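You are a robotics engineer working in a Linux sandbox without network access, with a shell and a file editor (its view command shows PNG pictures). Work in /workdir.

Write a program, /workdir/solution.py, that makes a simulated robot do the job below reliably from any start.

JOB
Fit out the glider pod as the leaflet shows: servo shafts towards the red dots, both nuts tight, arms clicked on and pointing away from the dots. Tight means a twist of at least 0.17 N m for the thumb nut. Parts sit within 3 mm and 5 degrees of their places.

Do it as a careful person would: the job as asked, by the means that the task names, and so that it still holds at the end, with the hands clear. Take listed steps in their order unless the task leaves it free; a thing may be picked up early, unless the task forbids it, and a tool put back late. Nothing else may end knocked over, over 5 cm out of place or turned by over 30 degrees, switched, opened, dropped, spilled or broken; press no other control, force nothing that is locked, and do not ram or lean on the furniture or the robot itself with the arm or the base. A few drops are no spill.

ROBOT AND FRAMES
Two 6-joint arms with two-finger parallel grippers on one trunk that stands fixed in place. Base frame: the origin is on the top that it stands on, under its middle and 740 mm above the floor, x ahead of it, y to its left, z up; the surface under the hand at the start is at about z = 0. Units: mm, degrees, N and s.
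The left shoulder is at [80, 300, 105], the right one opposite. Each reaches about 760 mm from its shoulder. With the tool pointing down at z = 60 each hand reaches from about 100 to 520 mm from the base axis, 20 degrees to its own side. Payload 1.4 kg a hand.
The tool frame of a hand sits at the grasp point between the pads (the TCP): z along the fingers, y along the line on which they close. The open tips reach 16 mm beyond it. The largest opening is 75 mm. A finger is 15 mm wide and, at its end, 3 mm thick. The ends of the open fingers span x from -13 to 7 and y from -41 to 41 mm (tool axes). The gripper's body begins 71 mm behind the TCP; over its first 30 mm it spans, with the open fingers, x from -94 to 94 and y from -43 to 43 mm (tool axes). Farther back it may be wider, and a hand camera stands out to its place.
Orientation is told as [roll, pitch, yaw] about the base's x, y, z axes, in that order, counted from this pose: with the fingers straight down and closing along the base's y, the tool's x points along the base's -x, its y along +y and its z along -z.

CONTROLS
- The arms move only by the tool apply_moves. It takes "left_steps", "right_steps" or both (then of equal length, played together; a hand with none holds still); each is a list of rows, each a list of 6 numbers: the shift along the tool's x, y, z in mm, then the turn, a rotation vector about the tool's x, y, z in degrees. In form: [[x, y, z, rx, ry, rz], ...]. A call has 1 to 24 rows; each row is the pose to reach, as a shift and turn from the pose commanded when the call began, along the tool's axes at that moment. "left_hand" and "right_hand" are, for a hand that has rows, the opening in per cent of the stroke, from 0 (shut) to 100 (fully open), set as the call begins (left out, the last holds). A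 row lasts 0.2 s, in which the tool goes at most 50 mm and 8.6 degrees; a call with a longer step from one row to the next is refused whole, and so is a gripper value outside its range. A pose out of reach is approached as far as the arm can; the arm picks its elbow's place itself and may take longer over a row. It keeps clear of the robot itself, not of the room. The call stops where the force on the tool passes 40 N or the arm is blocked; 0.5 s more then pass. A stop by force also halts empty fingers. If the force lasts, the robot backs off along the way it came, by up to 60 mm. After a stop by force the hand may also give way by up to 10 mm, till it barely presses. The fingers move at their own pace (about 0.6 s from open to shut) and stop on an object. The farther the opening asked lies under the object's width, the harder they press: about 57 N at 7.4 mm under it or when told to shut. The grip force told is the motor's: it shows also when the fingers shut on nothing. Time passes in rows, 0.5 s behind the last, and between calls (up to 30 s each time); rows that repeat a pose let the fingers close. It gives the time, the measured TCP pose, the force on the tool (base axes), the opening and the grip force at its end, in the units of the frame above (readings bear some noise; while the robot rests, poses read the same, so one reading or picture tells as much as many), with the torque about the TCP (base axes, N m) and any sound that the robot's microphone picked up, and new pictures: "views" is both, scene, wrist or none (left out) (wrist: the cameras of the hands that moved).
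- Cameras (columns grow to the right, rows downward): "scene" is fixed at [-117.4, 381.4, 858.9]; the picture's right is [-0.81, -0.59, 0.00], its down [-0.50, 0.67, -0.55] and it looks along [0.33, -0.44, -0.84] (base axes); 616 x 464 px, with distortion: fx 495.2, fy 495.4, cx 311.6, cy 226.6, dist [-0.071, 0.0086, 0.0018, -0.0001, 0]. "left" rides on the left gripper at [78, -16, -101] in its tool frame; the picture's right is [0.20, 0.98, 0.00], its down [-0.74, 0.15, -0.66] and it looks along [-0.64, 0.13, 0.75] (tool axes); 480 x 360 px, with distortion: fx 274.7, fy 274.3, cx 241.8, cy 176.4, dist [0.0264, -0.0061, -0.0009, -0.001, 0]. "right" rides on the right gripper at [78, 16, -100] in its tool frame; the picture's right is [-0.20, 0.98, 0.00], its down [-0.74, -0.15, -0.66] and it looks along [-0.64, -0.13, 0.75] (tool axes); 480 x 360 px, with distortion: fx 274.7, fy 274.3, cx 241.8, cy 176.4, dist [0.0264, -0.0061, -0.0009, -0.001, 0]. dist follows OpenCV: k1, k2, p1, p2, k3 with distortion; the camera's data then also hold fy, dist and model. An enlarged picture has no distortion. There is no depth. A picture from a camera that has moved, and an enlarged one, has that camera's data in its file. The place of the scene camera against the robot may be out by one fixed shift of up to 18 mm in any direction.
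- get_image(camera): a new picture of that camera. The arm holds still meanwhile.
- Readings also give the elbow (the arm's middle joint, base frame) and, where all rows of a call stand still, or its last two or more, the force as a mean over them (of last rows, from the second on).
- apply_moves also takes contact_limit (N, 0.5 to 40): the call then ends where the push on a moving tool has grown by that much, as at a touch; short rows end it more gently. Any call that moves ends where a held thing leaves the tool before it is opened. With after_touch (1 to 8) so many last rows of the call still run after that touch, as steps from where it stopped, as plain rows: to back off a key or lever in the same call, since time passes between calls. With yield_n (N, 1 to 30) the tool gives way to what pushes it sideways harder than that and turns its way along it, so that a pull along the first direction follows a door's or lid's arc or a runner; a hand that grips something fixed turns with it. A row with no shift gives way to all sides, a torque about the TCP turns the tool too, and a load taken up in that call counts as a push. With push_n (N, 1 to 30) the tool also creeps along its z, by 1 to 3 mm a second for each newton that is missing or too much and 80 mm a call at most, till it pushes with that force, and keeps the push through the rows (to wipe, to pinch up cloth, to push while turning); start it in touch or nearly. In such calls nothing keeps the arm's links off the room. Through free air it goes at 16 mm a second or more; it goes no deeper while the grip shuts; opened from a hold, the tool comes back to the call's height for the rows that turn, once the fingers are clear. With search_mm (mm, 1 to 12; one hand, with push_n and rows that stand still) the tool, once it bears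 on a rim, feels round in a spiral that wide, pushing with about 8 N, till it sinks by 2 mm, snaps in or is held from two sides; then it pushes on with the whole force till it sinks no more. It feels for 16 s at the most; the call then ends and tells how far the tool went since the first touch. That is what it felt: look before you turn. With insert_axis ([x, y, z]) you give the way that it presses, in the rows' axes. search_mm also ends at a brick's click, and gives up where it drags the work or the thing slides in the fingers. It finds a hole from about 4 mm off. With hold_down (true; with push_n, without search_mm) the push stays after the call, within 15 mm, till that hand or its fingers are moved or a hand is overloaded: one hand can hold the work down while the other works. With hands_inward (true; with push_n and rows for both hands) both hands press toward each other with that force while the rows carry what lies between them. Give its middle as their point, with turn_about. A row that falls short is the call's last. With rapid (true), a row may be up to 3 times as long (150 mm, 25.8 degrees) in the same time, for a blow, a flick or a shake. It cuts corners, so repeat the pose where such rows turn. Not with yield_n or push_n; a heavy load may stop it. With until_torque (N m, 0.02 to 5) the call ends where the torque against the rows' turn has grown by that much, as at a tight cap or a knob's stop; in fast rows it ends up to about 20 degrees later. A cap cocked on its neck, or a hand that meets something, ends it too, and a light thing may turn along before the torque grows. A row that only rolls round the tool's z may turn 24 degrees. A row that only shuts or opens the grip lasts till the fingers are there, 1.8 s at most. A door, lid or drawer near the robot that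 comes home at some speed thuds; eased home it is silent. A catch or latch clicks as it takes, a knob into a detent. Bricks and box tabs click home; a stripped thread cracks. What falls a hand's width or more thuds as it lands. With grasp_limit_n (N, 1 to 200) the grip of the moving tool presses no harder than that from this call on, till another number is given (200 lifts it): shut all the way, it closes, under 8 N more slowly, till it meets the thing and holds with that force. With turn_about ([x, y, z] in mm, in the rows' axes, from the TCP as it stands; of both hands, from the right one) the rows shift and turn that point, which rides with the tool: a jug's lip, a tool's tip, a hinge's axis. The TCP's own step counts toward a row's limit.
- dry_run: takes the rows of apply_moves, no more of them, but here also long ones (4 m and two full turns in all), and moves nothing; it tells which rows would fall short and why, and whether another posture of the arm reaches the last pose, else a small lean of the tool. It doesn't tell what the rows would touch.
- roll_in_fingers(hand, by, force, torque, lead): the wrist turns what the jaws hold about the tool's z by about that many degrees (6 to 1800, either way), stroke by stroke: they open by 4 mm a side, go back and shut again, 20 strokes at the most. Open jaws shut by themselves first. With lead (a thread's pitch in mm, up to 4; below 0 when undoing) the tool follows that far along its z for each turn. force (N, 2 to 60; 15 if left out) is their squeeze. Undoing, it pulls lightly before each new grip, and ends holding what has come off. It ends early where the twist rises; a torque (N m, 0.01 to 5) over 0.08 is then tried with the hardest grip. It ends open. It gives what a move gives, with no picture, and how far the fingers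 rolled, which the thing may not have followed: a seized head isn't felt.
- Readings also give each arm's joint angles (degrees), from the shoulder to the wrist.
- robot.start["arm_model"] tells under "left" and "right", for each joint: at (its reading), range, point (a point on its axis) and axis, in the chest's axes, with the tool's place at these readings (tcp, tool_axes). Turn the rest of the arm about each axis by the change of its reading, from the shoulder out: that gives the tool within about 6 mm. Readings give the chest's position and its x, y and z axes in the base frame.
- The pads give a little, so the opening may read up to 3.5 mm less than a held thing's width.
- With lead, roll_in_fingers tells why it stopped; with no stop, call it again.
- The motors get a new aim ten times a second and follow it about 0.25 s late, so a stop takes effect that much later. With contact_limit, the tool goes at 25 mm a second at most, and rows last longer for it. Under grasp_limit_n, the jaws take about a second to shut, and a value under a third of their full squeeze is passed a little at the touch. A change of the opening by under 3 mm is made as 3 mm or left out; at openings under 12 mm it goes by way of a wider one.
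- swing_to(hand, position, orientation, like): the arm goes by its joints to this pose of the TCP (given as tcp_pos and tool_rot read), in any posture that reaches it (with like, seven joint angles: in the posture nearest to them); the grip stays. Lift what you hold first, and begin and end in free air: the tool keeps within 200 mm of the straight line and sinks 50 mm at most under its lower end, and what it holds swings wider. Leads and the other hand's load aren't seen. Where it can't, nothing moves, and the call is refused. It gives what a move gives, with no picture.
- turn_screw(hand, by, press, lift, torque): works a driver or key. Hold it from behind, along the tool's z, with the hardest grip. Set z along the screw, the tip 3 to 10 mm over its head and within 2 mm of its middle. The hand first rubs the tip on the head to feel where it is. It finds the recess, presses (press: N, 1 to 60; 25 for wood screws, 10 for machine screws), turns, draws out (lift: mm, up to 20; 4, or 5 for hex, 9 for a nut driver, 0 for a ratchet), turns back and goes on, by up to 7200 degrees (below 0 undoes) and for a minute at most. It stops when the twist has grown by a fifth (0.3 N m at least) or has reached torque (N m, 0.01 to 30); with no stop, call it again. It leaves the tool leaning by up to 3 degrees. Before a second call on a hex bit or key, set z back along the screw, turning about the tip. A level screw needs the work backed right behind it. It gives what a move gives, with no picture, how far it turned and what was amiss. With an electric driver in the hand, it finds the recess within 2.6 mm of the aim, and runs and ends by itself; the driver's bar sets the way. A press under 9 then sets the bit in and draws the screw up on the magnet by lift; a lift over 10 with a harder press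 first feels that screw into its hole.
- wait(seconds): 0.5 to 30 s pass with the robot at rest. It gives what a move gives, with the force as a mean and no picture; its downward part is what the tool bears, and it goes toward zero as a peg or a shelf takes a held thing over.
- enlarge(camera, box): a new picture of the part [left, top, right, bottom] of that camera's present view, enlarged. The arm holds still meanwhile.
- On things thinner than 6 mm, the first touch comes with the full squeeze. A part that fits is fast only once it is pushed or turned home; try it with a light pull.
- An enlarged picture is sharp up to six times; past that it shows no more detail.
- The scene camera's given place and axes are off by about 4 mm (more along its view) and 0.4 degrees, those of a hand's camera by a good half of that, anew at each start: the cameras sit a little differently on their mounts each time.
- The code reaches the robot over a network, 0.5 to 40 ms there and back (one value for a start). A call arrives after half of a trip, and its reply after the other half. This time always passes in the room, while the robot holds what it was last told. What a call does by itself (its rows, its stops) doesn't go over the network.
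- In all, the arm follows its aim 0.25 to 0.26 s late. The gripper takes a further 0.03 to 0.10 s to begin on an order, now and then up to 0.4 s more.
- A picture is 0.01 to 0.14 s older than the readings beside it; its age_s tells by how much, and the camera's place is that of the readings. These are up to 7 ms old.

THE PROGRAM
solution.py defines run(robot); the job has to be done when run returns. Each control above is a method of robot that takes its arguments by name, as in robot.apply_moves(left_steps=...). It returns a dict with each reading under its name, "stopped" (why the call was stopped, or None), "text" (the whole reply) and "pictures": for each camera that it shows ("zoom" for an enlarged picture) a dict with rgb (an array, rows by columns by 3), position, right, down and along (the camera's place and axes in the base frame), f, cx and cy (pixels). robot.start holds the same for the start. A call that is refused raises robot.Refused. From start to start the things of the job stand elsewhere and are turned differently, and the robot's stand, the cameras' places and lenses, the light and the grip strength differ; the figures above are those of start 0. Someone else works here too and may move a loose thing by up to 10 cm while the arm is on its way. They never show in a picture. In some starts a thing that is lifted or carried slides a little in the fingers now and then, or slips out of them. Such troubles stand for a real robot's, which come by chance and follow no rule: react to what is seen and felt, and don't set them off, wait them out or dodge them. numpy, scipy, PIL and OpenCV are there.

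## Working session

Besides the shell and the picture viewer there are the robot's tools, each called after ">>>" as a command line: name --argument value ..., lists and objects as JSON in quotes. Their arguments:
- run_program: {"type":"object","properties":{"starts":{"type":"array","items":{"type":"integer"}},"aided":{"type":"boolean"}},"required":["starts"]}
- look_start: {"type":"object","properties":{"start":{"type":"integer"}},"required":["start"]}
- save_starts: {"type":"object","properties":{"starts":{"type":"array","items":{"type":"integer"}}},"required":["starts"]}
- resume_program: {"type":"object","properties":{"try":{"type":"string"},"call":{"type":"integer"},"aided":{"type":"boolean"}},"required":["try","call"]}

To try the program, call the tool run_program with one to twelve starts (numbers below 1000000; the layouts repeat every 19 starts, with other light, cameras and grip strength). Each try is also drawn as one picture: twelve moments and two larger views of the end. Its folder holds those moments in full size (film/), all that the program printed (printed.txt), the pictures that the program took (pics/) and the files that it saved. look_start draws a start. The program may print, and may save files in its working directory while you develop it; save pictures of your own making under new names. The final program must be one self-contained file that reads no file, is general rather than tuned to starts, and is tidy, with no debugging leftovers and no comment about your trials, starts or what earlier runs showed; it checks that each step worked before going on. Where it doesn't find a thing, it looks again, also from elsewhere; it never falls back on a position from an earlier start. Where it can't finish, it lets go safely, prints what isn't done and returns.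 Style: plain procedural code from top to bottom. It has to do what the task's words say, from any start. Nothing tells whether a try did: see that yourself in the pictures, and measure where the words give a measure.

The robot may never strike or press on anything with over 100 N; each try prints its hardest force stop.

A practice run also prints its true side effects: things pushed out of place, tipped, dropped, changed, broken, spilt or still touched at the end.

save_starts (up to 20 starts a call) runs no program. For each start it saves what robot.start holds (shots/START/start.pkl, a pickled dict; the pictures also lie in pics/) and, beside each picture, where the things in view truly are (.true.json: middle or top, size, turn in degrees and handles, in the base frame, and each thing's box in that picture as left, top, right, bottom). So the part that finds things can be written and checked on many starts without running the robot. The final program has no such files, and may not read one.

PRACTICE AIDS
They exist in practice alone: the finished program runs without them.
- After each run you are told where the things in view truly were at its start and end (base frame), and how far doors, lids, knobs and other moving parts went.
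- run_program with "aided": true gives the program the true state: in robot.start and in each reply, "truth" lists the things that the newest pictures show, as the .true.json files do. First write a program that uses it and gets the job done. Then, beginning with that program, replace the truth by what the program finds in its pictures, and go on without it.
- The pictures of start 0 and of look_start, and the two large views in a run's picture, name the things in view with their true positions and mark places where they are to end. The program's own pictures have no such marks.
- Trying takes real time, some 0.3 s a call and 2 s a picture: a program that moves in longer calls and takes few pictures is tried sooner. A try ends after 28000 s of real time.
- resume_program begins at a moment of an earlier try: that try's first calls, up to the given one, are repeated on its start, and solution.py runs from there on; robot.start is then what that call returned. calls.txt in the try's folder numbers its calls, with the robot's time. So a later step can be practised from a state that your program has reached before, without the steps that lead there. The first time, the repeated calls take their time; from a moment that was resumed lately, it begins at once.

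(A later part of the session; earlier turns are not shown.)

```bash
cd /workdir && cat src/e_find.py src/f_handle.py
```

```text
# ---------------------------------------------------------------- looking

STATIONS = [(0, 270, 150, 0), (-20, 170, 150, -50), (20, 170, 150, -50), (40, 270, 150, -50), (60, 270, 150, 0),
            (70, 170, 150, 100), (20, 170, 150, 50), (-20, 170, 150, 100)]


def look(job, hand, point=None, half=40):
    """The view of the hand's camera and, with a point, the part within half mm of it enlarged."""
    take_readings(hand, job.robot.wait(seconds=0.5))
    tool = true_tool(hand)
    views = [new_view(job.robot.get_image(camera=hand.name)["pictures"][hand.name], tool @ hand.mount)]
    if point is not None:
        seen = carried(inv(views[0].camera), point)
        size = np.clip(half * views[0].fx / max(seen[2], 50), 30, 150) * np.array([4 / 3, 1])
        middle = np.clip(pixels(views[0], seen), size, np.array(views[0].rgb.shape[1::-1]) - 1 - size)
        box = [int(value) for value in (*(middle - size), *(middle + size))]
        views.append(new_view(job.robot.enlarge(camera=hand.name, box=box)["pictures"]["zoom"], views[0].camera))
    for view in views:
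        view.hidden = covered_by_hand(view, tool, hand.width)
        view.hand, view.posture, view.read = hand, chain(hand, hand.joints), hand.read
    return views


def find_mount(job, hand):
    """Finds where the camera sits on the gripper from the open fingers in its pictures."""
    views = []
    for inward, radius, height, roll in STATIONS[:3]:
        travel(job, hand, station(hand, inward, radius, height, roll), opening=75)
        views += look(job, hand, carried(true_tool(hand), (0, 0, 0)), 45)
    for view in views:
        view.camera, view.hidden = hand.mount, None
    fingers = fit(views, finger_outline(hand.width), np.eye(4), (4, 4, 5, 0.3, 0.3, 0.3), 7)
    if fingers.share < 0.4:
        raise Unfinished("the %s camera doesn't show the fingers" % hand.name)
    hand.mount = inv(fingers.pose) @ hand.mount


def survey(job, hand, turned=0):
    """Views of the table from all stations."""
    views = []
    for inward, radius, height, roll in STATIONS:
        if travel(job, hand, station(hand, inward + turned, radius, height, roll), opening=4):
            views += look(job, hand)
    park(job, hand)
    return views


# ---------------------------------------------------------------- the pod as the arms' common measure

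def new_thing(kind, pose, state):
    """A thing that is doubtful, loose, held or fitted."""
    return SimpleNamespace(kind=kind, pose=pose, state=state, score=0, in_hand=None, tried=[])


def forget(job, thing):
    job.things = [other for other in job.things if other is not thing]


def landmarks(job):
    """The outline of the pod with all that is fitted to it."""
    rows = []
    for thing in job.things:
        if thing.state == "fitted":
            part, place = OUTLINES[thing.kind].copy(), inv(job.pod.pose) @ thing.pose
            part[:, 9] += place[2, 3]
            part[:, 0:3] = carried(place, part[:, 0:3])
            part[:, 3:9] = (part[:, 3:9].reshape(-1, 3) @ place[:3, :3].T).reshape(-1, 6)
            rows.append(part)
    return np.vstack(rows)


def note_sighting(job, view, pod_seen):
    """Keeps where the hand was for a view that showed the pod at this pose."""
    tool = job.pod.pose @ inv(pod_seen) @ view.camera @ inv(view.hand.mount)
    view.hand.sightings = view.hand.sightings[-24:] + [(view.posture, view.read, tool)]


def refresh(views):
    """Gives the views the camera poses that the arms' errors, as now known, lead to."""
    for view in views:
        view.camera = true_pose(view.hand, view.posture, view.read) @ view.hand.mount


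def relocate(job, views, reach=3.0):
    """Corrects the hand's true pose by where its views show the pod. Tells whether they do."""
    hand = views[0].hand
    pod = fit(views, landmarks(job), job.pod.pose, (2, 2, 2, 0.5, 0.5, 0.5), reach, solids_of(job.things),
              inv(job.pod.pose) @ true_tool(hand))
    if pod.share < 0.55 or pod.hits < 60:
        return False
    note_sighting(job, views[0], pod.pose)
    hand.patch = job.pod.pose @ inv(pod.pose) @ hand.patch
    refresh(views)
    if hand.held:
        hand.held.pose = true_tool(hand) @ hand.held.in_hand
    return True


def pods_in(views):
    """For each view that shows the pod, the view and the pod's pose in it."""
    found = []
    for view in views:
        fits = [one for one in spot(view, "pod", 0, (10, 10, 15, 4, 4, 8)) if one.share > 0.7 and one.hits > 100]
        if fits:
            found.append((view, max(fits, key=lambda one: one.hits).pose))
    return found


def find_pod(job, views):
    found = pods_in(views)
    if not found:
        return False
    first = found[0][1]
    x, y, _, _, _, turn = np.median([as_step(inv(levelled(first)) @ levelled(pose)) for _, pose in found], 0)
    job.pod = new_thing("pod", shifted(*first[:2, 3], rz=yaw_of(first)) @ shifted(x, y, rz=turn), "fitted")
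    job.things.append(job.pod)
    for view, pose in found:
        note_sighting(job, view, pose)
    return True


def measure_arm(job, hand):
    """Shows the pod to the hand's camera in several postures and works out the arm's errors from that."""
    views = []
    calibrate(hand)
    for along, roll, lean in ((60, -55, 0), (-40, -90, 0), (0, -20, 20), (-60, 15, 0), (40, 55, 0), (80, 90, 15), (0, 30, 0)):
        point = carried(job.pod.pose, (0, along * hand.side, 128))
        azimuth = bearing(hand, point)
        pose = shifted(*point, rz=azimuth) @ shifted(ry=-lean) @ shifted(rz=-hand.side * roll) @ DOWN
        if travel(job, hand, lifted(hand, pose, 110), opening=75):
            views += look(job, hand)
            for view, seen in pods_in(views[-1:]):
                if apart(seen, job.pod.pose) < 40:
                    note_sighting(job, view, seen)
                    calibrate(hand)
    if len(hand.sightings) < 3:
        raise Unfinished("the %s camera doesn't find the pod" % hand.name)
    park(job, hand)
    return views


# ---------------------------------------------------------------- the loose things and the room between them

# The share of its outline that must show: to be sure of a thing from afar, and to know it again from near.
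SURE = {"servo": 0.66, "frame": 0.75, "battery": 0.88, "nut": 0.68, "arm": 0.85}
KNOWN = {"servo": 0.54, "frame": 0.62, "battery": 0.75, "nut": 0.5, "arm": 0.64}
RESTS = {"frame": 16, "arm": 16}   # the height of the holders that these wait on


def table_colour(rgb):
    red, green, blue = rgb.transpose(2, 0, 1)
    return (green > 1.07 * red + 2) & (green > 1.05 * blue) & (red > 0.45 * green)


def set_heights(job, heights):
    job.heights = heights
    job.free_distance = CELL * cv2.distanceTransform((heights == 0).astype(np.uint8), cv2.DIST_L2, 3)


def strike_off(job, thing):
    """Takes a thing off the map, leaving what it rested on."""
    under = np.any([footprint(thing.pose @ pose, half + 12) for pose, half in SOLIDS[thing.kind]], 0)
    set_heights(job, np.where(under, np.minimum(job.heights, thing.pose[2, 3] * (thing.pose[2, 3] > 9)), job.heights))


def map_table(job, views):
    """Maps how high things stand on the table, which is where no view sees through to it, and where the leaflet is."""
    cells = np.indices(MAP_SHAPE).transpose(1, 2, 0) * CELL + MAP_CORNER
    for view in views:
        rgb = cv2.GaussianBlur(view.rgb, (0, 0), 1.0)
        table = cv2.erode(table_colour(rgb).astype(np.uint8), np.ones((7, 7), np.uint8))
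        for k, level in enumerate(LEVELS):
            seen = carried(inv(view.camera), np.dstack([cells, np.full(MAP_SHAPE, level)]))
            uv = pixels(view, seen).astype(np.float32)
            shown = (seen[..., 2] > 50) & (norm(seen, axis=2) < 600) & in_sight(view, uv)
            job.shown[k] |= shown
            job.clear[k] |= shown & (cv2.remap(table, uv, None, cv2.INTER_NEAREST) > 0)
            if not level:
                job.bright |= shown & (cv2.remap(rgb, uv, None, cv2.INTER_LINEAR)[..., 0] > 135)
    filled = job.shown & ~job.clear
    filled[3:] = np.logical_and.accumulate(filled[3:])   # nothing floats higher than this
    set_heights(job, np.where(job.shown[0], (filled * (LEVELS[:, None, None] + 5.0)).max(0), LEVELS[-1] + 5))
    strike_off(job, job.pod)   # its solids tell its shape better
    pod_x, pod_y = job.pod.pose[:2, 3]
    sheet = job.bright & filled[0] & (cells[..., 0] > pod_x + 170) & (abs(cells[..., 1] - pod_y) < 300)
    sheet = cv2.morphologyEx(sheet.astype(np.uint8), cv2.MORPH_CLOSE, np.ones((3, 3), np.uint8))
    sheet = cv2.morphologyEx(sheet, cv2.MORPH_OPEN, np.ones((7, 13), np.uint8))
    if sheet.any():
        cv2.fillConvexPoly(sheet, cv2.convexHull(cv2.findNonZero(sheet)), 1)
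        job.leaflet_distance = CELL * cv2.distanceTransform(1 - np.maximum.accumulate(sheet), cv2.DIST_L2, 3)


def spot_anywhere(job, view, kind):
    """The fits of this kind on its holder and, where the map shows nothing that could bear it, on the table."""
    if kind not in RESTS:
        return spot(view, kind)
    return [one for floor in (RESTS[kind], 0) for one in spot(view, kind, floor)
            if (on_map(job.heights, one.pose[:3, 3]) > 10) == (floor > 0) or kind == "frame" and floor]


def notice(job, views):
    """Adds the loose things that the views show to those known."""
    for view in views:
        for kind in SURE:
            for one in spot_anywhere(job, view, kind):
                if one.share < SURE[kind] - 0.14 or one.hits < 0.45 * len(OUTLINES[kind]):
                    continue
                same = [t for t in job.things if t.kind == kind and apart(t.pose, one.pose) < 16]
                if not same:
                    same = [new_thing(kind, one.pose, "doubtful")]
                    job.things += same
                thing, score = same[0], one.hits * one.share / norm(view.camera[:3, 3] - one.pose[:3, 3])
                if thing.state == "doubtful" and one.share > SURE[kind]:
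                    thing.state, thing.score = "loose", 0
                if thing.state in ("doubtful", "loose") and score > thing.score:
                    thing.pose, thing.score = levelled(one.pose), score


def look_around(job, hand, point):
    """Looks from several sides for what has got away from this point."""
    for roll in (0, 70, -70):
        tool = shifted(*point[:2], 135, rz=bearing(hand, point) + roll) @ shifted(-40) @ DOWN
        if travel(job, hand, lifted(hand, tool), opening=4):
            notice(job, look(job, hand))


def take_stock(job):
    """Finds the pod, measures both arms against it, and finds the parts."""
    views = []
    for hand in job.hands:
        find_mount(job, hand)
        views += survey(job, hand)
    if not find_pod(job, views):
        views += [view for hand in job.hands for view in survey(job, hand, 12)]
        if not find_pod(job, views):
            raise Unfinished("the pod is not to be seen")
    for hand in job.hands:
        views += measure_arm(job, hand)
    refresh(views)
    map_table(job, views)
    notice(job, views)


# ---------------------------------------------------------------- choosing a grip

# For each kind: the tool's turn on it, its width there, the fingertips' height on it and how little that grip is liked.
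GRIPS = {
    "servo": [(0, 20, 29.5, 0), (180, 20, 29.5, 1), (90, 54, 20, 3), (270, 54, 20, 3)],
    "frame": [(0, 56, -1, 0), (180, 56, -1, 0)],
    "nut": [(turn, 24, 4.5, 0) for turn in range(0, 360, 20)],
    "arm": [(0, 11.6, 3.5, 0)],
    "battery": [(0, 29, 19, 0), (180, 29, 19, 0), (90, 52, 19, 3), (270, 52, 19, 3)],
}
COUNTS = {"servo": 3, "frame": 1, "nut": 2, "arm": 3, "battery": 1}
HEIGHTS = {"servo": 46, "frame": 4, "nut": 13, "arm": 10, "battery": 29}
DEPTHS = {"servo": 27, "frame": 17, "nut": 12.5, "arm": 4.5, "battery": 16}   # from the first touch to its place
FLAT = ("nut", "arm", "battery")   # one view can't tell their depth from their tilt: both are kept unless they have slid
TURNS = {"servo": [0], "frame": [0, 180], "nut": range(0, 360, 20), "arm": [0], "battery": [0, 180]}


def goals(pod):
    """The leaflet's steps: each part's kind and its pose on the pod."""
    steps = [("servo", shifted(0, y, DECK - 27.1)) for y in POCKETS] + [("frame", shifted(z=DECK + 2.2, rz=90))]
    steps += [("nut", shifted(0, y, DECK + 6.1)) for y in STUDS] + [("arm", shifted(10.1, y, DECK + 14.5)) for y in POCKETS]
    return [(kind, pod @ pose) for kind, pose in steps + [("battery", shifted(0, BAY, DECK - 16, rz=90))]]


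def grips_for(kind):
    grips = []
    for turn, width, height, cost in GRIPS[kind]:
        for lean in [0, 12, -12, 24, -24, 34] + [-34, -45] * (kind == "nut"):
            pose = shifted(z=height + 0.08 * abs(lean), rz=turn) @ shifted(ry=-lean) @ shifted(z=15) @ DOWN
            grips.append(SimpleNamespace(pose=pose, turn=turn, lean=lean, width=width, opening=min(75, width + 20),
                                         over=HEIGHTS[kind] - height + 8, cost=cost + abs(lean) / 5))
    return sorted(grips, key=lambda grip: grip.cost)


def reaches(hand, tool, lift, margin):
    return solve(hand, raised(tool, lift), margin) is not None and solve(hand, tool, margin + 1) is not None


def allowed(job, hand, tool):
    """Tells whether the robot would take the tool down to this pose and a little past it, with its other arm out of the way."""
    if min(norm(tool[:2, 3] - place) for place in [(0, 0)] + [one.points[0, :2] for one in job.hands]) > 240:
        return True
    park_other(job, hand)
    over, end = lifted(hand, tool), solve(hand, shifted(-4, 0, -3) @ tool, 0)
    return over is not None and end is not None and passable(
        job, hand, [*np.linspace(hand.joints, over, 7)[1:], *np.linspace(over, end, 4)[1:]])


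def pick_cost(job, hand, thing, pose, grip, margin=2.5):
    """How awkward it is to take the thing at this pose with this grip; infinite where it can't be done."""
    tool = pose @ grip.pose
    if not reaches(hand, tool, grip.over, margin):
        return np.inf
    points = carried(tool, hand_points(grip.opening))
    room = clearance(job, points, thing)
    low = points[points[:, 2] < 10]
    clutter = max(0, 5 - on_map(job.free_distance, low).min()) if len(low) else 0
    if room < 1 or carried(tool, BODY)[:, 2].min() < 0 or not allowed(job, hand, tool):
        return np.inf
    return grip.cost + 0.8 * max(0, 10 - room) + 0.5 * clutter


def fitting_pose(job, hand, thing, goal, grip, margin=2.5):
    """The goal, turned as the thing's shape allows, that this hand and grip reach best; or None."""
    if thing.kind == "nut" and grip.lean or thing.kind == "servo" and grip.width > 20:
        return None
    poses = [goal @ shifted(rz=turn) for turn in TURNS[thing.kind]]
    poses.sort(key=lambda pose: abs(wrapped(yaw_of(pose @ grip.pose @ DOWN) - bearing(hand, goal[:3, 3]))))
    tool = poses[0] @ grip.pose
    if reaches(hand, tool, max(DEPTHS[thing.kind] + 6, grip.over), margin) and clearance(job, carried(tool, BODY)) > 5:
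        return poses[0]
    return None


def free_places(job, thing, middle):
    """Places on the table with room for the thing, the nearest to a middle first."""
    places = np.array([(x, y, 0) for x in range(90, 480, 15) for y in range(-420, 421, 15)], float)
    places = places[on_map(job.free_distance, places) > (27 if thing.kind == "nut" else 37)]
    chosen = []
    for place in places[np.argsort(norm(places - middle, axis=1))]:
        if all(norm(place - other) > 40 for other in chosen) and clearance(job, place[None] + (0, 0, 10), thing) > 42:
            chosen.append(place)
    return chosen[:20]


def plan(job, thing, goal):
    """How to take the thing: hand, grip and the pose to bring it to, which is the goal or a place to grip it anew."""
    holds = [(hand, grip) for hand in job.hands for grip in grips_for(thing.kind)]
    first = [(pick_cost(job, hand, thing, thing.pose, grip) + 3 * thing.tried.count((hand.name, grip.turn, grip.lean)), hand, grip)
             for hand, grip in holds]
    first = sorted((one for one in first if one[0] < np.inf), key=lambda one: one[0])
    for cost, hand, grip in first:
        pose = fitting_pose(job, hand, thing, goal, grip)
        if pose is not None:
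            return SimpleNamespace(thing=thing, hand=hand, grip=grip, pose=pose, final=True, cost=cost)
    if not first or thing.kind in ("arm", "frame"):
        return None
    second = [(hand, grip) for hand, grip in holds if not grip.lean and fitting_pose(job, hand, thing, goal, grip, 4) is not None]
    for place in free_places(job, thing, (thing.pose[:3, 3] + goal[:3, 3]) / 2 - (60, 0, 0)):
        for cost, hand, grip in first[:3]:
            for roll in (0, 45, -45, 90, -90):
                pose = shifted(*place, rz=bearing(hand, place) + roll - yaw_of(grip.pose @ DOWN))
                if pick_cost(job, hand, thing, pose, grip, 4) < grip.cost + 3 and any(
                        pick_cost(job, other, thing, pose, hold, 7) < 3.5 for other, hold in second):
                    return SimpleNamespace(thing=thing, hand=hand, grip=grip, pose=pose, final=False, cost=cost + 20)
    return None


# ---------------------------------------------------------------- picking up and putting down

def middle_of(thing):
    return carried(thing.pose, (0, 0, 0.7 * HEIGHTS[thing.kind]))


def find_again(job, hand, thing):
    """Looks closely at a loose thing and corrects its pose. Tells whether it is where it was thought to be."""
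    views = look(job, hand, middle_of(thing), 75 if thing.kind == "frame" else 38)
    guesses = [(thing.pose, 4), (thing.pose, 8)]
    guesses += [(levelled(one.pose), 2) for one in spot_anywhere(job, views[0], thing.kind)
                if apart(one.pose, thing.pose) < 10 and abs(yaw_of(inv(one.pose) @ thing.pose)) % 180 < 15]
    fits = [fit(views, OUTLINES[thing.kind], guess, (5, 5, 4, 0.05, 0.05, 8), reach, solids_of([thing]))
            for guess, reach in guesses]
    best = max(fits, key=lambda one: one.hits)
    if best.share > KNOWN[thing.kind] and best.hits > 0.5 * len(OUTLINES[thing.kind]):
        thing.pose, thing.state, thing.score = levelled(best.pose), "loose", np.inf
        return True
    forget(job, thing)
    notice(job, views[:1])
    return False


def find_held(hand, views):
    """Corrects how the held thing sits in the fingers. Tells whether it is there."""
    thing = hand.held
    views = [SimpleNamespace(**{**vars(view), "hidden": None}) for view in views]
    pivot = inv(thing.in_hand) @ shifted(z=10)
    tries = [((3, 0.6, 3, 0.7, 4, 0.7), 2.5, 4), ((4, 1, 4, 1, 8, 2), 6, 99)]
    if thing.kind in FLAT:
        tries = [((1, 1, 0.02, 0.1, 0.05, 4), 2.5, 1.2), ((3, 1, 3, 0.3, 4, 4), 3, 4), ((4, 1, 4, 1, 8, 4), 6, 99)]
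    for spread, reach, shift in tries:
        one = fit(views, OUTLINES[thing.kind], thing.pose, spread, reach, solids_of([thing]), pivot)
        if one.share > KNOWN[thing.kind] - 0.12 and norm(one.pose[:3, 3] - thing.pose[:3, 3]) < shift:
            thing.pose, thing.in_hand = one.pose, inv(true_tool(hand)) @ one.pose
            return True
    return False


def holding(hand, grip):
    return grip.width - 5 < hand.width < grip.width + 3


def hover(job, hand, tool, grip):
    """Takes the other arm out of the way and this open hand high over a pose. Tells whether it got there."""
    park_other(job, hand)
    calibrate(hand)
    return travel(job, hand, lifted(hand, tool), grip.opening)


def come_near(job, hand, tool, grip):
    """Takes the fingers to just above what they are to grip at this pose. Tells whether they got there."""
    over = solve(hand, raised(tool, grip.over), 1)
    return over is not None and follow(job, hand, between(hand, hand.joints, over))


def grasp(job, hand, tool, grip):
    """Lowers the fingers to this pose and shuts them, anew if they end too high or too low. Tells whether they hold."""
    glide(job, hand, raised(tool, 5), 8)
    for _ in range(4):
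        glide(job, hand, tool, 3)
        if norm(true_tool(hand)[:3, 3] - tool[:3, 3]) > 5:
            break
        stand(job, hand, 1, 0)
        found = holding(hand, grip)
        if found and abs(true_tool(hand)[2, 3] - tool[2, 3]) < 2:
            return True
        stand(job, hand, 1, grip.opening)
        if not found:
            break
    rise(job, hand, grip.over + 6)
    return False


def pick(job, way):
    """Takes the thing and lifts it a little. Tells whether the hand holds it."""
    thing, hand, grip = way.thing, way.hand, way.grip
    if not hover(job, hand, thing.pose @ grip.pose, grip) or not find_again(job, hand, thing):
        return False
    for _ in range(3):
        if not come_near(job, hand, thing.pose @ grip.pose, grip) or not find_again(job, hand, thing):
            return False
        if apart(true_tool(hand), thing.pose @ grip.pose) < 3:
            break
    else:
        return False
    way.origin, tool = thing.pose, thing.pose @ grip.pose
    if not grasp(job, hand, tool, grip):
        return False
    strike_off(job, thing)
    thing.state, thing.in_hand, hand.held = "held", inv(true_tool(hand)) @ thing.pose, thing
    thing.in_hand[1, 3] = 0
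    gripped_at = true_tool(hand)[2, 3]
    glide(job, hand, raised(tool, grip.over + 2), 6)
    if true_tool(hand)[2, 3] < gripped_at + 4:   # it is fast to something
        let_go(job, hand, grip)
        return False
    return holding(hand, grip) and find_held(hand, look(job, hand, middle_of(thing), 45))


def let_go(job, hand, grip):
    """Opens the fingers and takes them up off the thing."""
    if hand.held:
        hand.held.state, hand.held = "loose", None
    stand(job, hand, 1, grip.width + 12)
    rise(job, hand, grip.over + 8)


def put_down(job, way, pose):
    """Sets the held thing down at this pose."""
    thing, hand = way.thing, way.hand
    if not travel(job, hand, solve(hand, raised(pose @ way.grip.pose, way.grip.over), 0.5)) or not holding(hand, way.grip):
        return
    find_held(hand, look(job, hand, middle_of(thing), 45))
    tool = pose @ inv(thing.in_hand)
    glide(job, hand, raised(tool, 5), 6)
    glide(job, hand, raised(tool, -4), 2)
    let_go(job, hand, way.grip)
    thing.pose = levelled(thing.pose)
    find_again(job, hand, thing)
```

```bash
cd /workdir && cat src/g_fit.py src/h_main.py src/x_dev.py; cat dev.sh build.sh
```

```text
# ---------------------------------------------------------------- fitting the parts

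PITCH, TIGHT = 0.8, 0.3   # of the thumb nuts, in mm and N m
# How far over its place a part stands when the fingers have brought it in, how far at most, and the push that gets it there.
ENTERED = {"servo": (1.8, 6, 10), "frame": (1.8, 5, 10), "nut": (6.5, 7.5, 6), "arm": (2.2, 2.2, 8), "battery": (2, 6, 10)}


def line_up(job, hand, pose):
    """Brings the held thing down to a pose close over the pod, by sight of both. Tells whether it could see them."""
    located, thing = False, hand.held
    stops = [shifted(z=height) for height in (8, 4, 2, 0, 0, 0)]
    if thing.kind == "frame":   # it hides the pod, which is therefore looked at from beside
        stops.insert(0, shifted(-55, 0, 10))
    for stop in stops:
        glide(job, hand, stop @ pose @ inv(thing.in_hand), 8)
        views = look(job, hand, middle_of(thing), 45)
        if not find_held(hand, views):
            return False
        located |= relocate(job, views)
        miss = as_step(inv(pose) @ thing.pose)
        if stop[2, 3] < 4 and norm(miss[:2]) < 0.6 and abs(miss[3:]).max() < 0.6:
            break
    return located


def height_over(way):
    return way.thing.pose[2, 3] - way.pose[2, 3]


def push(job, hand, force, **options):
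    """Presses straight down with this force."""
    return stand(job, hand, 8, push_n=force, insert_axis=(-true_tool(hand)[2, :3]).tolist(), **options)


def ease_off(job, hand):
    """Takes the push off what the tool bears on."""
    for _ in range(6):
        force = stand(job, hand, 2)[hand.name + "_ft_force"][2]
        if force < 3:
            break
        rise(job, hand, force, 4)


def snapped(job):
    return any("snap" in sound or "click" in sound for sound in job.heard)


def click_on(job, hand):
    """Pushes the arm onto its shaft, ever harder, till it snaps. Tells whether it did."""
    for force in (14, 20, 26, 32):
        if not snapped(job):
            push(job, hand, force)
    ease_off(job, hand)
    return snapped(job)


def enter(job, way):
    """Lowers the part into its place, feeling for it where it keeps landing on a rim. Tells whether it went in."""
    hand, kind = way.hand, way.thing.kind
    snug, slack, force = ENTERED[kind]
    for attempt in range(5):
        if not holding(hand, way.grip) or not line_up(job, hand, raised(way.pose, DEPTHS[kind] + 2)):
            return False
        job.heard = []
        rise(job, hand, snug - 5.5 - height_over(way), 2.5)
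        if height_over(way) > snug:
            push(job, hand, force)
        if height_over(way) > slack and attempt:
            push(job, hand, force, search_mm=4)
        ease_off(job, hand)
        if snapped(job) and kind == "arm" or height_over(way) < slack and (kind != "arm" or click_on(job, hand)):
            return holding(hand, way.grip)
        rise(job, hand, DEPTHS[kind] + 12 - height_over(way), 4)
    return False


def roll_range(hand, tool):
    """How far the tool can roll from this pose, backward and forward."""
    limits = []
    for step in (-5, 5):
        angle = 0
        while abs(angle) < 80 and solve(hand, tool @ shifted(rz=angle + step), 3) is not None:
            angle += step
        limits.append(angle)
    return limits


def roll_of(hand, tool):
    return yaw_of(inv(tool) @ true_tool(hand))


def roll_to(job, hand, tool, angle, **options):
    """Rolls about the axis of this pose to an angle from it. Tells whether it got there."""
    start = roll_of(hand, tool)
    angles = np.linspace(start, angle, int(abs(angle - start) / 7) + 2)[1:]
    path = [solve(hand, tool @ shifted(rz=one), 0) for one in angles]
    return follow(job, hand, [joints for joints in path if joints is not None], **options)


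def twist(job, hand, turn):
    """Rolls the tool by a few degrees. Gives the torque against it."""
    return act(job, hand, [(0, 0, 0, 0, 0, turn)] * 4)[hand.name + "_moment"][2]


def screw_down(job, way):
    """Turns the nut that the hand holds on its stud, stroke by stroke. Tells whether it got tight."""
    hand, height = way.hand, height_over(way)
    back, forth = roll_range(hand, raised(way.pose, height / 2) @ way.grip.pose)
    hand.held, way.thing.state, idle = None, "loose", []
    for _ in range(3600 // (forth - back) + 2):
        tool = raised(way.pose, height) @ way.grip.pose
        start = roll_of(hand, tool)
        free = roll_to(job, hand, raised(tool, -1), forth, until_torque=0.15)
        if free:
            idle.append(twist(job, hand, 1))
        while not free and roll_of(hand, tool) < forth and holding(hand, way.grip):
            if twist(job, hand, 3) > np.median(idle or [0.1]) + TIGHT:
                return True
        height = max(0, height - PITCH * (roll_of(hand, tool) - start) / 360)
        stand(job, hand, 1, way.grip.width + 10)
        roll_to(job, hand, tool, back)
        glide(job, hand, tool @ shifted(rz=back))
        stand(job, hand, 1, 0)
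        if not holding(hand, way.grip):
            break
    return False


def in_place(job, hand, thing, goal):
    """Looks how a part lies on the pod, if need be from several sides. Tells whether that is as it should."""
    play, tilt = 1.5 if thing.kind == "battery" else 0.1, 0.1 if thing.kind in FLAT else 2
    tool = true_tool(hand)
    for turn in (0, 25, -25):
        if turn and not travel(job, hand, lifted(hand, tool @ shifted(rz=turn))):
            continue
        thing.pose = goal
        views = look(job, hand, carried(goal, (0, 0, HEIGHTS[thing.kind])), 45)
        relocate(job, views)
        one = fit(views, OUTLINES[thing.kind], goal, (play, play, 3, tilt, tilt, 3), 3, solids_of(job.things))
        thing.pose, miss = one.pose, as_step(inv(goal) @ one.pose)
        if one.share > KNOWN[thing.kind] - 0.05 and norm(miss[:2]) < 2.8 and abs(miss[2]) < 2.2 and abs(miss[3:]).max() < 4:
            return True
    return False


def tighten_again(job, way):
    """Takes hold of a nut on its stud anew and turns it on. Tells whether it is tight and in its place."""
    thing, hand, tool = way.thing, way.hand, way.pose @ way.grip.pose
    if not hover(job, hand, tool, way.grip) or not come_near(job, hand, raised(tool, 5), way.grip):
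        return False
    relocate(job, look(job, hand, middle_of(thing), 45))
    thing.pose = raised(way.pose, np.clip(height_over(way), 0, 6))
    if not grasp(job, hand, thing.pose @ way.grip.pose, way.grip):
        return False
    tight = screw_down(job, way)
    let_go(job, hand, way.grip)
    return in_place(job, hand, thing, way.pose) and tight


def install(job, way):
    """Takes the held part to the pod and makes it fast. Tells whether it is in its place."""
    thing, hand = way.thing, way.hand
    over = lifted(hand, raised(way.pose, DEPTHS[thing.kind] + 14) @ inv(thing.in_hand), 0)
    if not travel(job, hand, over) or not enter(job, way):
        return False
    fast = thing.kind != "nut" or screw_down(job, way)
    let_go(job, hand, way.grip)
    if in_place(job, hand, thing, way.pose) and fast:
        return True
    return thing.kind == "nut" and (tighten_again(job, way) or tighten_again(job, way))


# ---------------------------------------------------------------- the job

def choose(job, kind, goal):
    """The best way to bring a loose part of this kind to the goal; where there is none, it looks around anew."""
    for turned in (6, -10, 14, None):
        loose = [thing for thing in job.things if thing.kind == kind and thing.state == "loose"]
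        doubtful = [thing for thing in job.things if thing.kind == kind and thing.state == "doubtful"]
        for things in ([thing for thing in loose if apart(thing.pose, goal) < 20], loose, doubtful):
            ways = [way for way in (plan(job, thing, goal) for thing in things) if way]
            if ways:
                return min(ways, key=lambda way: way.cost)
        if turned is not None:
            views = [view for hand in job.hands for view in survey(job, hand, turned)]
            map_table(job, views)
            notice(job, views)
    raise Unfinished("no %s is to be found within reach" % kind)


def empty_hand(job, way):
    """Sets down what is still in the fingers, or forgets what has left them."""
    thing, hand = way.thing, way.hand
    for _ in range(2):
        if hand.held and holding(hand, way.grip):
            put_down(job, way, way.origin)
    if hand.held and holding(hand, way.grip):
        raise Unfinished("the %s can't be set down" % thing.kind)
    if hand.held:
        forget(job, thing)
        hand.held = None


def fit_part(job, kind, goal):
    """Brings one part to its place, by a stop on the table where it needs another grip. Gives the way that did it."""
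    for _ in range(10):
        way = job.way = choose(job, kind, goal)
        way.thing.tried.append((way.hand.name, way.grip.turn, way.grip.lean))
        if pick(job, way):
            if not way.final:
                put_down(job, way, way.pose)
            elif install(job, way):
                way.thing.state = "fitted"
                return way
        empty_hand(job, way)
        if not any(thing is way.thing for thing in job.things):
            look_around(job, way.hand, way.thing.pose[:3, 3])
    raise Unfinished("the %s doesn't go into its place" % kind)


def fit_out(job):
    """Takes the leaflet's steps in their order."""
    nuts = []
    for kind, goal in goals(job.pod.pose):
        way = fit_part(job, kind, goal)
        if kind == "nut":
            nuts.append(way)
        if kind == "nut" and len(nuts) == len(STUDS):   # the frame settles under the second nut, which may slacken the first
            if not tighten_again(job, nuts[0]) and not tighten_again(job, nuts[0]):
                raise Unfinished("the first nut doesn't stay tight")
            nuts[0].thing.state = "fitted"


def new_job(robot):
    return SimpleNamespace(
        robot=robot, hands=[new_hand(robot.start, name) for name in ("left", "right")], things=[], heard=[], way=None,
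        shown=np.zeros((len(LEVELS), *MAP_SHAPE), bool), clear=np.zeros((len(LEVELS), *MAP_SHAPE), bool),
        bright=np.zeros(MAP_SHAPE, bool), leaflet_distance=np.full(MAP_SHAPE, 500.0))


def run(robot):
    job = new_job(robot)
    try:
        take_stock(job)
        fit_out(job)
        print("The pod is fitted out.")
    except (Unfinished, robot.Refused) as trouble:
        fitted = [thing.kind for thing in job.things if thing.state == "fitted"]
        missing = ["%s (%d)" % (kind, count - fitted.count(kind)) for kind, count in COUNTS.items() if fitted.count(kind) < count]
        print("Stopped: %s. Not fitted: %s." % (trouble, ", ".join(missing)))
    for hand in job.hands:
        try:
            if hand.held:
                empty_hand(job, job.way)
            park(job, hand)
        except (Unfinished, robot.Refused) as trouble:
            print("The %s hand stays where it is: %s." % (hand.name, trouble))


import pickle,time,sys,os
np.set_printoptions(precision=2,suppress=True,linewidth=200)
VIEWS=[];NCALL=[0];LAST={};FITS=[]
def say(*a): print(*[('%.2f'%x if isinstance(x,float) else x) for x in a],file=LOG,flush=True)
LOG=open('log.txt','w')
class Spy:
    def __init__(s,r): s.r=r;s.start=r.start;s.Refused=r.Refused
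    def __getattr__(s,n):
        def f(**k):
            NCALL[0]+=1;rep=getattr(s.r,n)(**k)
            if 'truth' in rep and rep['truth']: LAST['truth']=rep['truth']
            if 't' in rep: LAST['reply']={a:b for a,b in rep.items() if a!='pictures'}
            extra=[l for l in rep['text'].split('\n') if not l.strip().startswith(('t:','left_','right_','chest','left joints allow','right joints allow','stops so far')) and l.strip()] if 't' in rep else []
            if rep.get('stopped') or extra: say('  #%d'%NCALL[0],n,'STOP' if rep.get('stopped') else '',rep.get('stopped') or '',' | '.join(extra)[:500])
            return rep
        return f
_look=look
def look(*a,**k):
    v=_look(*a,**k);VIEWS.append([SimpleNamespace(**{**vars(x),'rgb':x.rgb.astype(np.uint8),'hand':x.hand.name}) for x in v])
    for x in v: x.index=len(VIEWS)-1
    return v
_fit=fit
def fit(views,outline,guess,spread,reach,solids=(),pivot=np.eye(4)):
    f=_fit(views,outline,guess,spread,reach,solids,pivot);who=sys._getframe(1).f_code.co_name
    if who not in('<listcomp>','spot','<genexpr>'):
        say('    v%d'%views[0].index,who,'sh',float(f.share),f.hits,as_step(inv(guess@pivot)@f.pose@pivot))
        FITS.append(dict(view=views[0].index,who=who,cams=[v.camera for v in views],outline=outline,guess=guess,spread=spread,reach=reach,solids=list(solids),pivot=pivot,pose=f.pose))
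    return f
def dump(job):
    r=job.robot;job.robot=None;pickle.dump((VIEWS,FITS,job),open('views.pkl','wb'));job.robot=r
def checkpoint(job,*more):
    r=job.robot;job.robot=None;pickle.dump((job,more),open('ck_%d.pkl'%NCALL[0],'wb'));job.robot=r;say('CK',NCALL[0])
def restore(robot,run,call):
    job,more=pickle.load(open('/workdir/runs/%s/ck_%d.pkl'%(run,call),'rb'));job.robot=Spy(robot);NCALL[0]=call
    if 'left_tcp_pos' in robot.start: [take_readings(h,robot.start) for h in job.hands]
    return (job,*more)
def state(hand,tag='',goal=None):
    r=LAST['reply'];h=hand.name
    say('  #%d'%NCALL[0],tag,'' if goal is None else as_step(inv(goal)@true_tool(hand)@(hand.held.in_hand if hand.held else np.eye(4))),'F',np.array(r[h+'_ft_force']),'M',np.array(r[h+'_moment']),'w',r[h+'_gripper_width'],r[h+'_grasp_force'],'t',r['t'])
def truth(name):
    for t in LAST.get('truth',[]):
        if name in t['name']: say('     truth',t['name'],t['centre'],t['yaw'],t['tilt'],t['foot_top_z'])
#!/bin/bash
# dev.sh [RUN CALL]: builds the logging version, optionally resuming from a checkpoint
cd /workdir
if [ -n "$1" ]; then echo "RESUME=('$1',$2)" > src/x_res.py; else echo "RESUME=None" > src/x_res.py; fi
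./build.sh src/x_dev.py src/x_exp.py src/x_res.py; date
#!/bin/bash
# build.sh [extra dev files]: concatenates the sources into solution.py
cd /workdir
cat src/[a-h]_*.py "$@" > solution.py && python -m py_compile solution.py && wc -l solution.py
```

```bash
cd /workdir && cat src/x_exp.py; grep -n "WAY\|PICK\|STOP\|Stopped" runs/025_start112/log.txt | cut -c1-220 | tail -50
```

```text
def spy(name,after):
    f=globals()[name]
    def g(*a,**k):
        r=f(*a,**k);after(r,*a,**k);return r
    globals()[name]=g
spy('twist',lambda r,job,hand,turn: say('    twist',turn,r,hand.width))
spy('choose',lambda w,job,kind,goal: say('WAY #%d'%NCALL[0],kind,w.hand.name,w.grip.width,w.grip.lean,w.final,w.thing.pose[:3,3],float(yaw_of(w.thing.pose))))
spy('pick',lambda r,job,w: state(w.hand,'pick %s'%r))
spy('line_up',lambda r,job,h,p: state(h,'lined %s'%r,p))
spy('push',lambda r,job,h,f,**k: state(h,'push %s %s'%(f,k or ''),LAST['goal']))
spy('enter',lambda r,job,w: state(w.hand,'enter %s'%r,w.pose))
spy('screw_down',lambda r,job,w: say('  screw',r))
spy('click_on',lambda r,job,h: state(h,'click %s'%r,LAST['goal']))
spy('tighten_again',lambda r,job,w: say('  again',r))
_stand=stand
def stand(job,hand,rows,opening=None,**k):
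    z=true_tool(hand)[2,3];r=_stand(job,hand,rows,opening,**k);fr=sys._getframe(1)
    if fr.f_code.co_name=='grasp' and opening==0: say('    shut dz',float(z-fr.f_locals['tool'][2,3]),as_step(inv(fr.f_locals['tool'])@true_tool(hand))[:3],hand.width)
    return r
spy('in_place',lambda r,job,h,t,g: say('  in_place',r,as_step(inv(g)@t.pose)))
spy('survey',lambda r,job,h,*a: say('  survey',h.name))
spy('take_stock',lambda r,job: (say('stock',[(t.kind+'?'*(t.state=='doubtful'),*np.round(t.pose[:2,3]).astype(int).tolist()) for t in job.things]),checkpoint(job)))
spy('fit_part',lambda r,job,k,g: (job.__dict__.setdefault('done',[]).append(r),checkpoint(job)))
_install=install
def install(job,way): LAST['goal']=way.pose;return _install(job,way)
_new_job=new_job
def new_job(robot):
    if RESUME:
        job=restore(robot,*RESUME)[0];job.heard=[]
    else: job=_new_job(Spy(robot))
    LAST['job']=job;return job
_take_stock=take_stock
def take_stock(job):
    if not RESUME: _take_stock(job)
_fit_part=fit_part
def fit_part(job,kind,goal):
    for w in getattr(job,'done',[]):
        if w.thing.kind==kind and apart(w.pose,goal)<15: return w
    return _fit_part(job,kind,goal)
_tighten_again=tighten_again
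def tighten_again(job,way): return any(w.thing.kind=='arm' for w in getattr(job,'done',[])) or _tighten_again(job,way)
_run=run
def run(robot):
    try: _run(robot)
    finally: dump(LAST['job']);say('END',NCALL[0])

spy('low_route',lambda p,job,h,end: say('  low', None if p is None else ' '.join('%d'%carried(posed(h,j),hand_points(h.width,h.held))[:,2].min() for j in p)))
spy('look_around',lambda r,job,h,p: say('  around',p,[(t.kind+'?'*(t.state=='doubtful'),*np.round(t.pose[:3,3]).astype(int).tolist()) for t in job.things if t.state!='fitted']))

_passable=passable
def passable(job,hand,path):
    r=_passable(job,hand,path)
    if not r and sys._getframe(1).f_code.co_name=='low_route': say('  impassable')
    return r
7:WAY #134 servo left 20 0 True [317.91 129.14   0.53] -70.17
30:WAY #182 servo left 20 0 True [250.06 297.95   2.52] 137.01
57:WAY #228 servo left 54 0 False [256.63 113.84   0.85] 111.92
72:WAY #257 servo left 20 0 True [315.23  74.82   0.08] 48.16
102:WAY #308 frame right 56 0 True [317.06 -79.51  16.86] 91.38
135:WAY #384 nut right 24 -45 False [ 137.96 -358.46   -0.54] 109.51
148:WAY #430 nut right 24 -24 False [ 124.76 -200.71   -1.48] 93.98
164:WAY #483 nut right 24 0 True [ 124.95 -198.2     6.28] 83.61
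197:  #603 apply_moves STOP stopped in row 5 (right hand): the torque grew by the amount asked; the commanded pose is now the measured one stopped in row 5 (right hand): the torque grew by the amount asked; the commanded
220:WAY #723 nut right 24 -34 False [ 138.79 -356.44    5.2 ] 121.17
231:WAY #818 nut right 24 -24 False [ 135.07 -355.59    7.15] 121.16
232:  #819 apply_moves STOP stopped in row 12 (right hand): the arm was blocked (arm near the robot's body); the commanded pose is now the measured one stopped in row 12 (right hand): the arm was blocked (arm near the ro
236:WAY #902 nut right 24 -34 False [ 135.07 -355.59    7.15] 121.16
248:WAY #997 nut right 24 -24 False [ 135.02 -355.84    7.12] 121.16
249:  #998 apply_moves STOP stopped in row 12 (right hand): the arm was blocked (arm near the robot's body); the commanded pose is now the measured one stopped in row 12 (right hand): the arm was blocked (arm near the ro
253:WAY #1081 nut right 24 -34 False [ 135.02 -355.84    7.12] 121.16
264:WAY #1176 nut right 24 -24 False [ 134.95 -355.69    7.24] 121.16
265:  #1177 apply_moves STOP stopped in row 12 (right hand): the arm was blocked (arm near the robot's body); the commanded pose is now the measured one stopped in row 12 (right hand): the arm was blocked (arm near the r
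269:WAY #1260 nut right 24 -34 False [ 134.95 -355.69    7.24] 121.16
280:WAY #1356 nut right 24 -24 False [ 135.25 -355.8     7.09] 121.16
281:  #1357 apply_moves STOP stopped in row 12 (right hand): the arm was blocked (arm near the robot's body); the commanded pose is now the measured one stopped in row 12 (right hand): the arm was blocked (arm near the r
285:WAY #1440 nut right 24 -34 False [ 135.25 -355.8     7.09] 121.16
296:WAY #1535 nut right 24 -24 False [ 134.85 -355.64    7.04] 121.16
297:  #1536 apply_moves STOP stopped in row 11 (right hand): the arm was blocked (arm near the robot's body); the commanded pose is now the measured one stopped in row 11 (right hand): the arm was blocked (arm near the r
```

```bash
cd /workdir && sed -n '1,6p;135,166p;218,250p' runs/025_start112/log.txt | cut -c1-200; cat runs/025_start112/printed.txt | head -30 | cut -c1-250; ls runs/025_start112 | head -30
```

```text
    v0 find_mount sh 0.84 400 [1.31 1.16 2.25 0.26 0.2  0.24]
  survey left
    v11 find_mount sh 0.99 471 [-1.57 -2.25  4.38 -0.34  0.58 -0.17]
  survey right
stock [('pod', 185, 3), ('servo', 318, 129), ('battery', 285, 218), ('servo', 250, 298), ('servo', 257, 114), ('nut', 125, -201), ('nut', 138, -358), ('arm', 250, -240), ('arm', 199, -242), ('frame', 
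CK 120
WAY #384 nut right 24 -45 False [ 137.96 -358.46   -0.54] 109.51
  #385 apply_moves   right hand out of reach, approached as far as the arm can: row 5 (row 5: the arm would meet the robot's body; short by 5.0 mm and 1.0 degrees)
    v76 find_again sh 0.74 65 [ 3.87  2.16  6.87  0.    0.   -0.01]
    v76 find_again sh 0.72 63 [ 3.89  2.16  6.92  0.    0.   -0.01]
    v77 find_again sh 0.60 53 [-2.73 -3.15 -0.64  0.    0.   -0.  ]
    v77 find_again sh 0.60 53 [-2.73 -3.16 -0.62  0.    0.   -0.  ]
    v77 find_again sh 0.61 54 [ 0.27  0.46 -5.15  0.    0.    0.  ]
    v78 find_again sh 0.64 56 [ 0.39 -0.52 -0.61  0.   -0.    0.  ]
    v78 find_again sh 0.64 56 [ 0.4  -0.48 -0.76  0.   -0.    0.  ]
    v78 find_again sh 0.62 55 [ 0.33  0.48 -4.91  0.    0.    0.  ]
  #399 pick False  F [-1.5  0.8 -0.7] M [-0.03 -0.01 -0.01] w 43.90 0.00 t 390.60
  #400 apply_moves   right hand out of reach, approached as far as the arm can: row 5 (row 5: the arm would meet the robot's body; short by 4.0 mm and 2.0 degrees)
  #402 apply_moves   right hand out of reach, approached as far as the arm can: row 1 (row 1: the arm would meet the robot's body; short by 7.0 mm and 4.0 degrees)
WAY #430 nut right 24 -24 False [ 124.76 -200.71   -1.48] 93.98
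    v79 find_again sh 0.55 48 [ 1.88 -0.25  8.3  -0.    0.   -0.01]
    v79 find_again sh 0.56 49 [ 1.88 -0.25  8.33 -0.    0.   -0.01]
  #435 apply_moves   right hand out of reach, approached as far as the arm can: row 2 (row 2: the arm would meet the robot's body; short by 7.0 mm and 0.0 degrees)
    v80 find_again sh 0.60 53 [ 0.78 -0.07 -0.34  0.    0.    0.  ]
    v80 find_again sh 0.60 53 [ 0.78 -0.07 -0.34  0.    0.    0.  ]
    v80 find_again sh 0.61 54 [-0.49 -0.74 -6.73  0.   -0.    0.01]
  #439 apply_moves   right hand out of reach, approached as far as the arm can: row 1 (row 1: the arm would meet the robot's body; short by 15.0 mm and 5.0 degrees)
    v81 find_again sh 0.60 53 [-0.31 -0.2  -0.93  0.    0.    0.  ]
    v81 find_again sh 0.60 53 [-0.31 -0.2  -0.94  0.    0.    0.  ]
    v81 find_again sh 0.53 34 [-0.23  0.58  0.93 -0.   -0.   -0.  ]
  #443 apply_moves   right hand out of reach, approached as far as the arm can: row 1 (row 1: the arm would meet the robot's body; short by 15.0 mm and 5.0 degrees)
    v82 find_again sh 0.65 57 [ 0.01  0.04  0.01 -0.    0.   -0.  ]
    v82 find_again sh 0.64 56 [ 0.01  0.04  0.02 -0.    0.   -0.  ]
    v82 find_again sh 0.64 56 [-0.42 -0.74 -6.29  0.   -0.    0.01]
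  #446 pick False  F [-0.3 -0.5  0.6] M [-0.03  0.01  0.02] w 43.90 0.00 t 407.20
WAY #483 nut right 24 0 True [ 124.95 -198.2     6.28] 83.61
    v83 find_again sh 0.73 64 [ 0.29 -2.1  -6.49 -0.    0.    0.01]
    v83 find_again sh 0.75 66 [ 0.3  -2.02 -6.3  -0.    0.    0.01]
  survey left
  survey right
WAY #723 nut right 24 -34 False [ 138.79 -356.44    5.2 ] 121.17
    v107 find_again sh 0.75 66 [ 3.62  3.72  2.97  0.   -0.   -0.  ]
    v107 find_again sh 0.74 65 [ 3.54  3.73  2.7  -0.   -0.   -0.  ]
  #728 apply_moves   right hand out of reach, approached as far as the arm can: row 3 (row 3: the arm would meet the robot's body; short by 17.0 mm and 5.0 degrees)
    v108 find_again sh 0.62 55 [-0.97 -0.98 -1.02  0.    0.    0.  ]
    v108 find_again sh 0.62 55 [-0.97 -0.98 -1.01  0.    0.    0.  ]
  #732 apply_moves   right hand out of reach, approached as far as the arm can: row 1 (row 1: the arm would meet the robot's body; short by 8.0 mm and 2.0 degrees)
  #733 apply_moves   right hand out of reach, approached as far as the arm can: row 2 (row 2: the arm would meet the robot's body; short by 6.0 mm and 1.0 degrees)
  #734 pick False  F [-0.4  1.2 -0.5] M [ 0.03 -0.03  0.05] w 43.90 0.10 t 764.90
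  survey left
  survey right
WAY #818 nut right 24 -24 False [ 135.07 -355.59    7.15] 121.16
  #819 apply_moves STOP stopped in row 12 (right hand): the arm was blocked (arm near the robot's body); the commanded pose is now the measured one stopped in row 12 (right hand): the arm was blocked 
  #819 pick False  F [-0.1  0.3  0.2] M [ 0.01 -0.01 -0.02] w 43.50 0.10 t 857.50
  survey left
  survey right
WAY #902 nut right 24 -34 False [ 135.07 -355.59    7.15] 121.16
    v141 find_again sh 0.80 70 [ 1.24  0.71  0.57 -0.   -0.   -0.  ]
    v141 find_again sh 0.78 69 [ 1.24  0.71  0.57 -0.   -0.   -0.  ]
    v141 find_again sh 0.80 70 [ 0.38 -0.59  1.   -0.   -0.   -0.  ]
  #907 apply_moves   right hand out of reach, approached as far as the arm can: row 3 (row 3: the arm would meet the robot's body; short by 16.0 mm and 5.0 degrees)
    v142 find_again sh 0.66 58 [-1.42 -0.54 -0.6   0.    0.    0.  ]
    v142 find_again sh 0.66 58 [-1.42 -0.54 -0.58  0.    0.    0.  ]
  #911 apply_moves   right hand out of reach, approached as far as the arm can: row 1 (row 1: the arm would meet the robot's body; short by 7.0 mm and 2.0 degrees)
  #912 apply_moves   right hand out of reach, approached as far as the arm can: row 1 (row 1: the arm would meet the robot's body; short by 3.0 mm and 1.0 degrees)
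  #913 pick False  F [-0.4  0.3 -1. ] M [ 0.01 -0.01 -0.02] w 43.70 0.10 t 956.80
  survey left
  survey right
WAY #997 nut right 24 -24 False [ 135.02 -355.84    7.12] 121.16
  #998 apply_moves STOP stopped in row 12 (right hand): the arm was blocked (arm near the robot's body); the commanded pose is now the measured one stopped in row 12 (right hand): the arm was blocked 
  #998 pick False  F [ 0.   0.1 -0.3] M [ 0.01 -0.04  0.  ] w 43.30 0.00 t 1049.10
Stopped: the nut doesn't go into its place. Not fitted: nut (1), arm (3), battery (1).
calls.txt
ck_120.pkl
ck_170.pkl
ck_228.pkl
ck_308.pkl
ck_354.pkl
ck_619.pkl
film
film.png
log.txt
pics
printed.txt
solution.py
views.pkl
```

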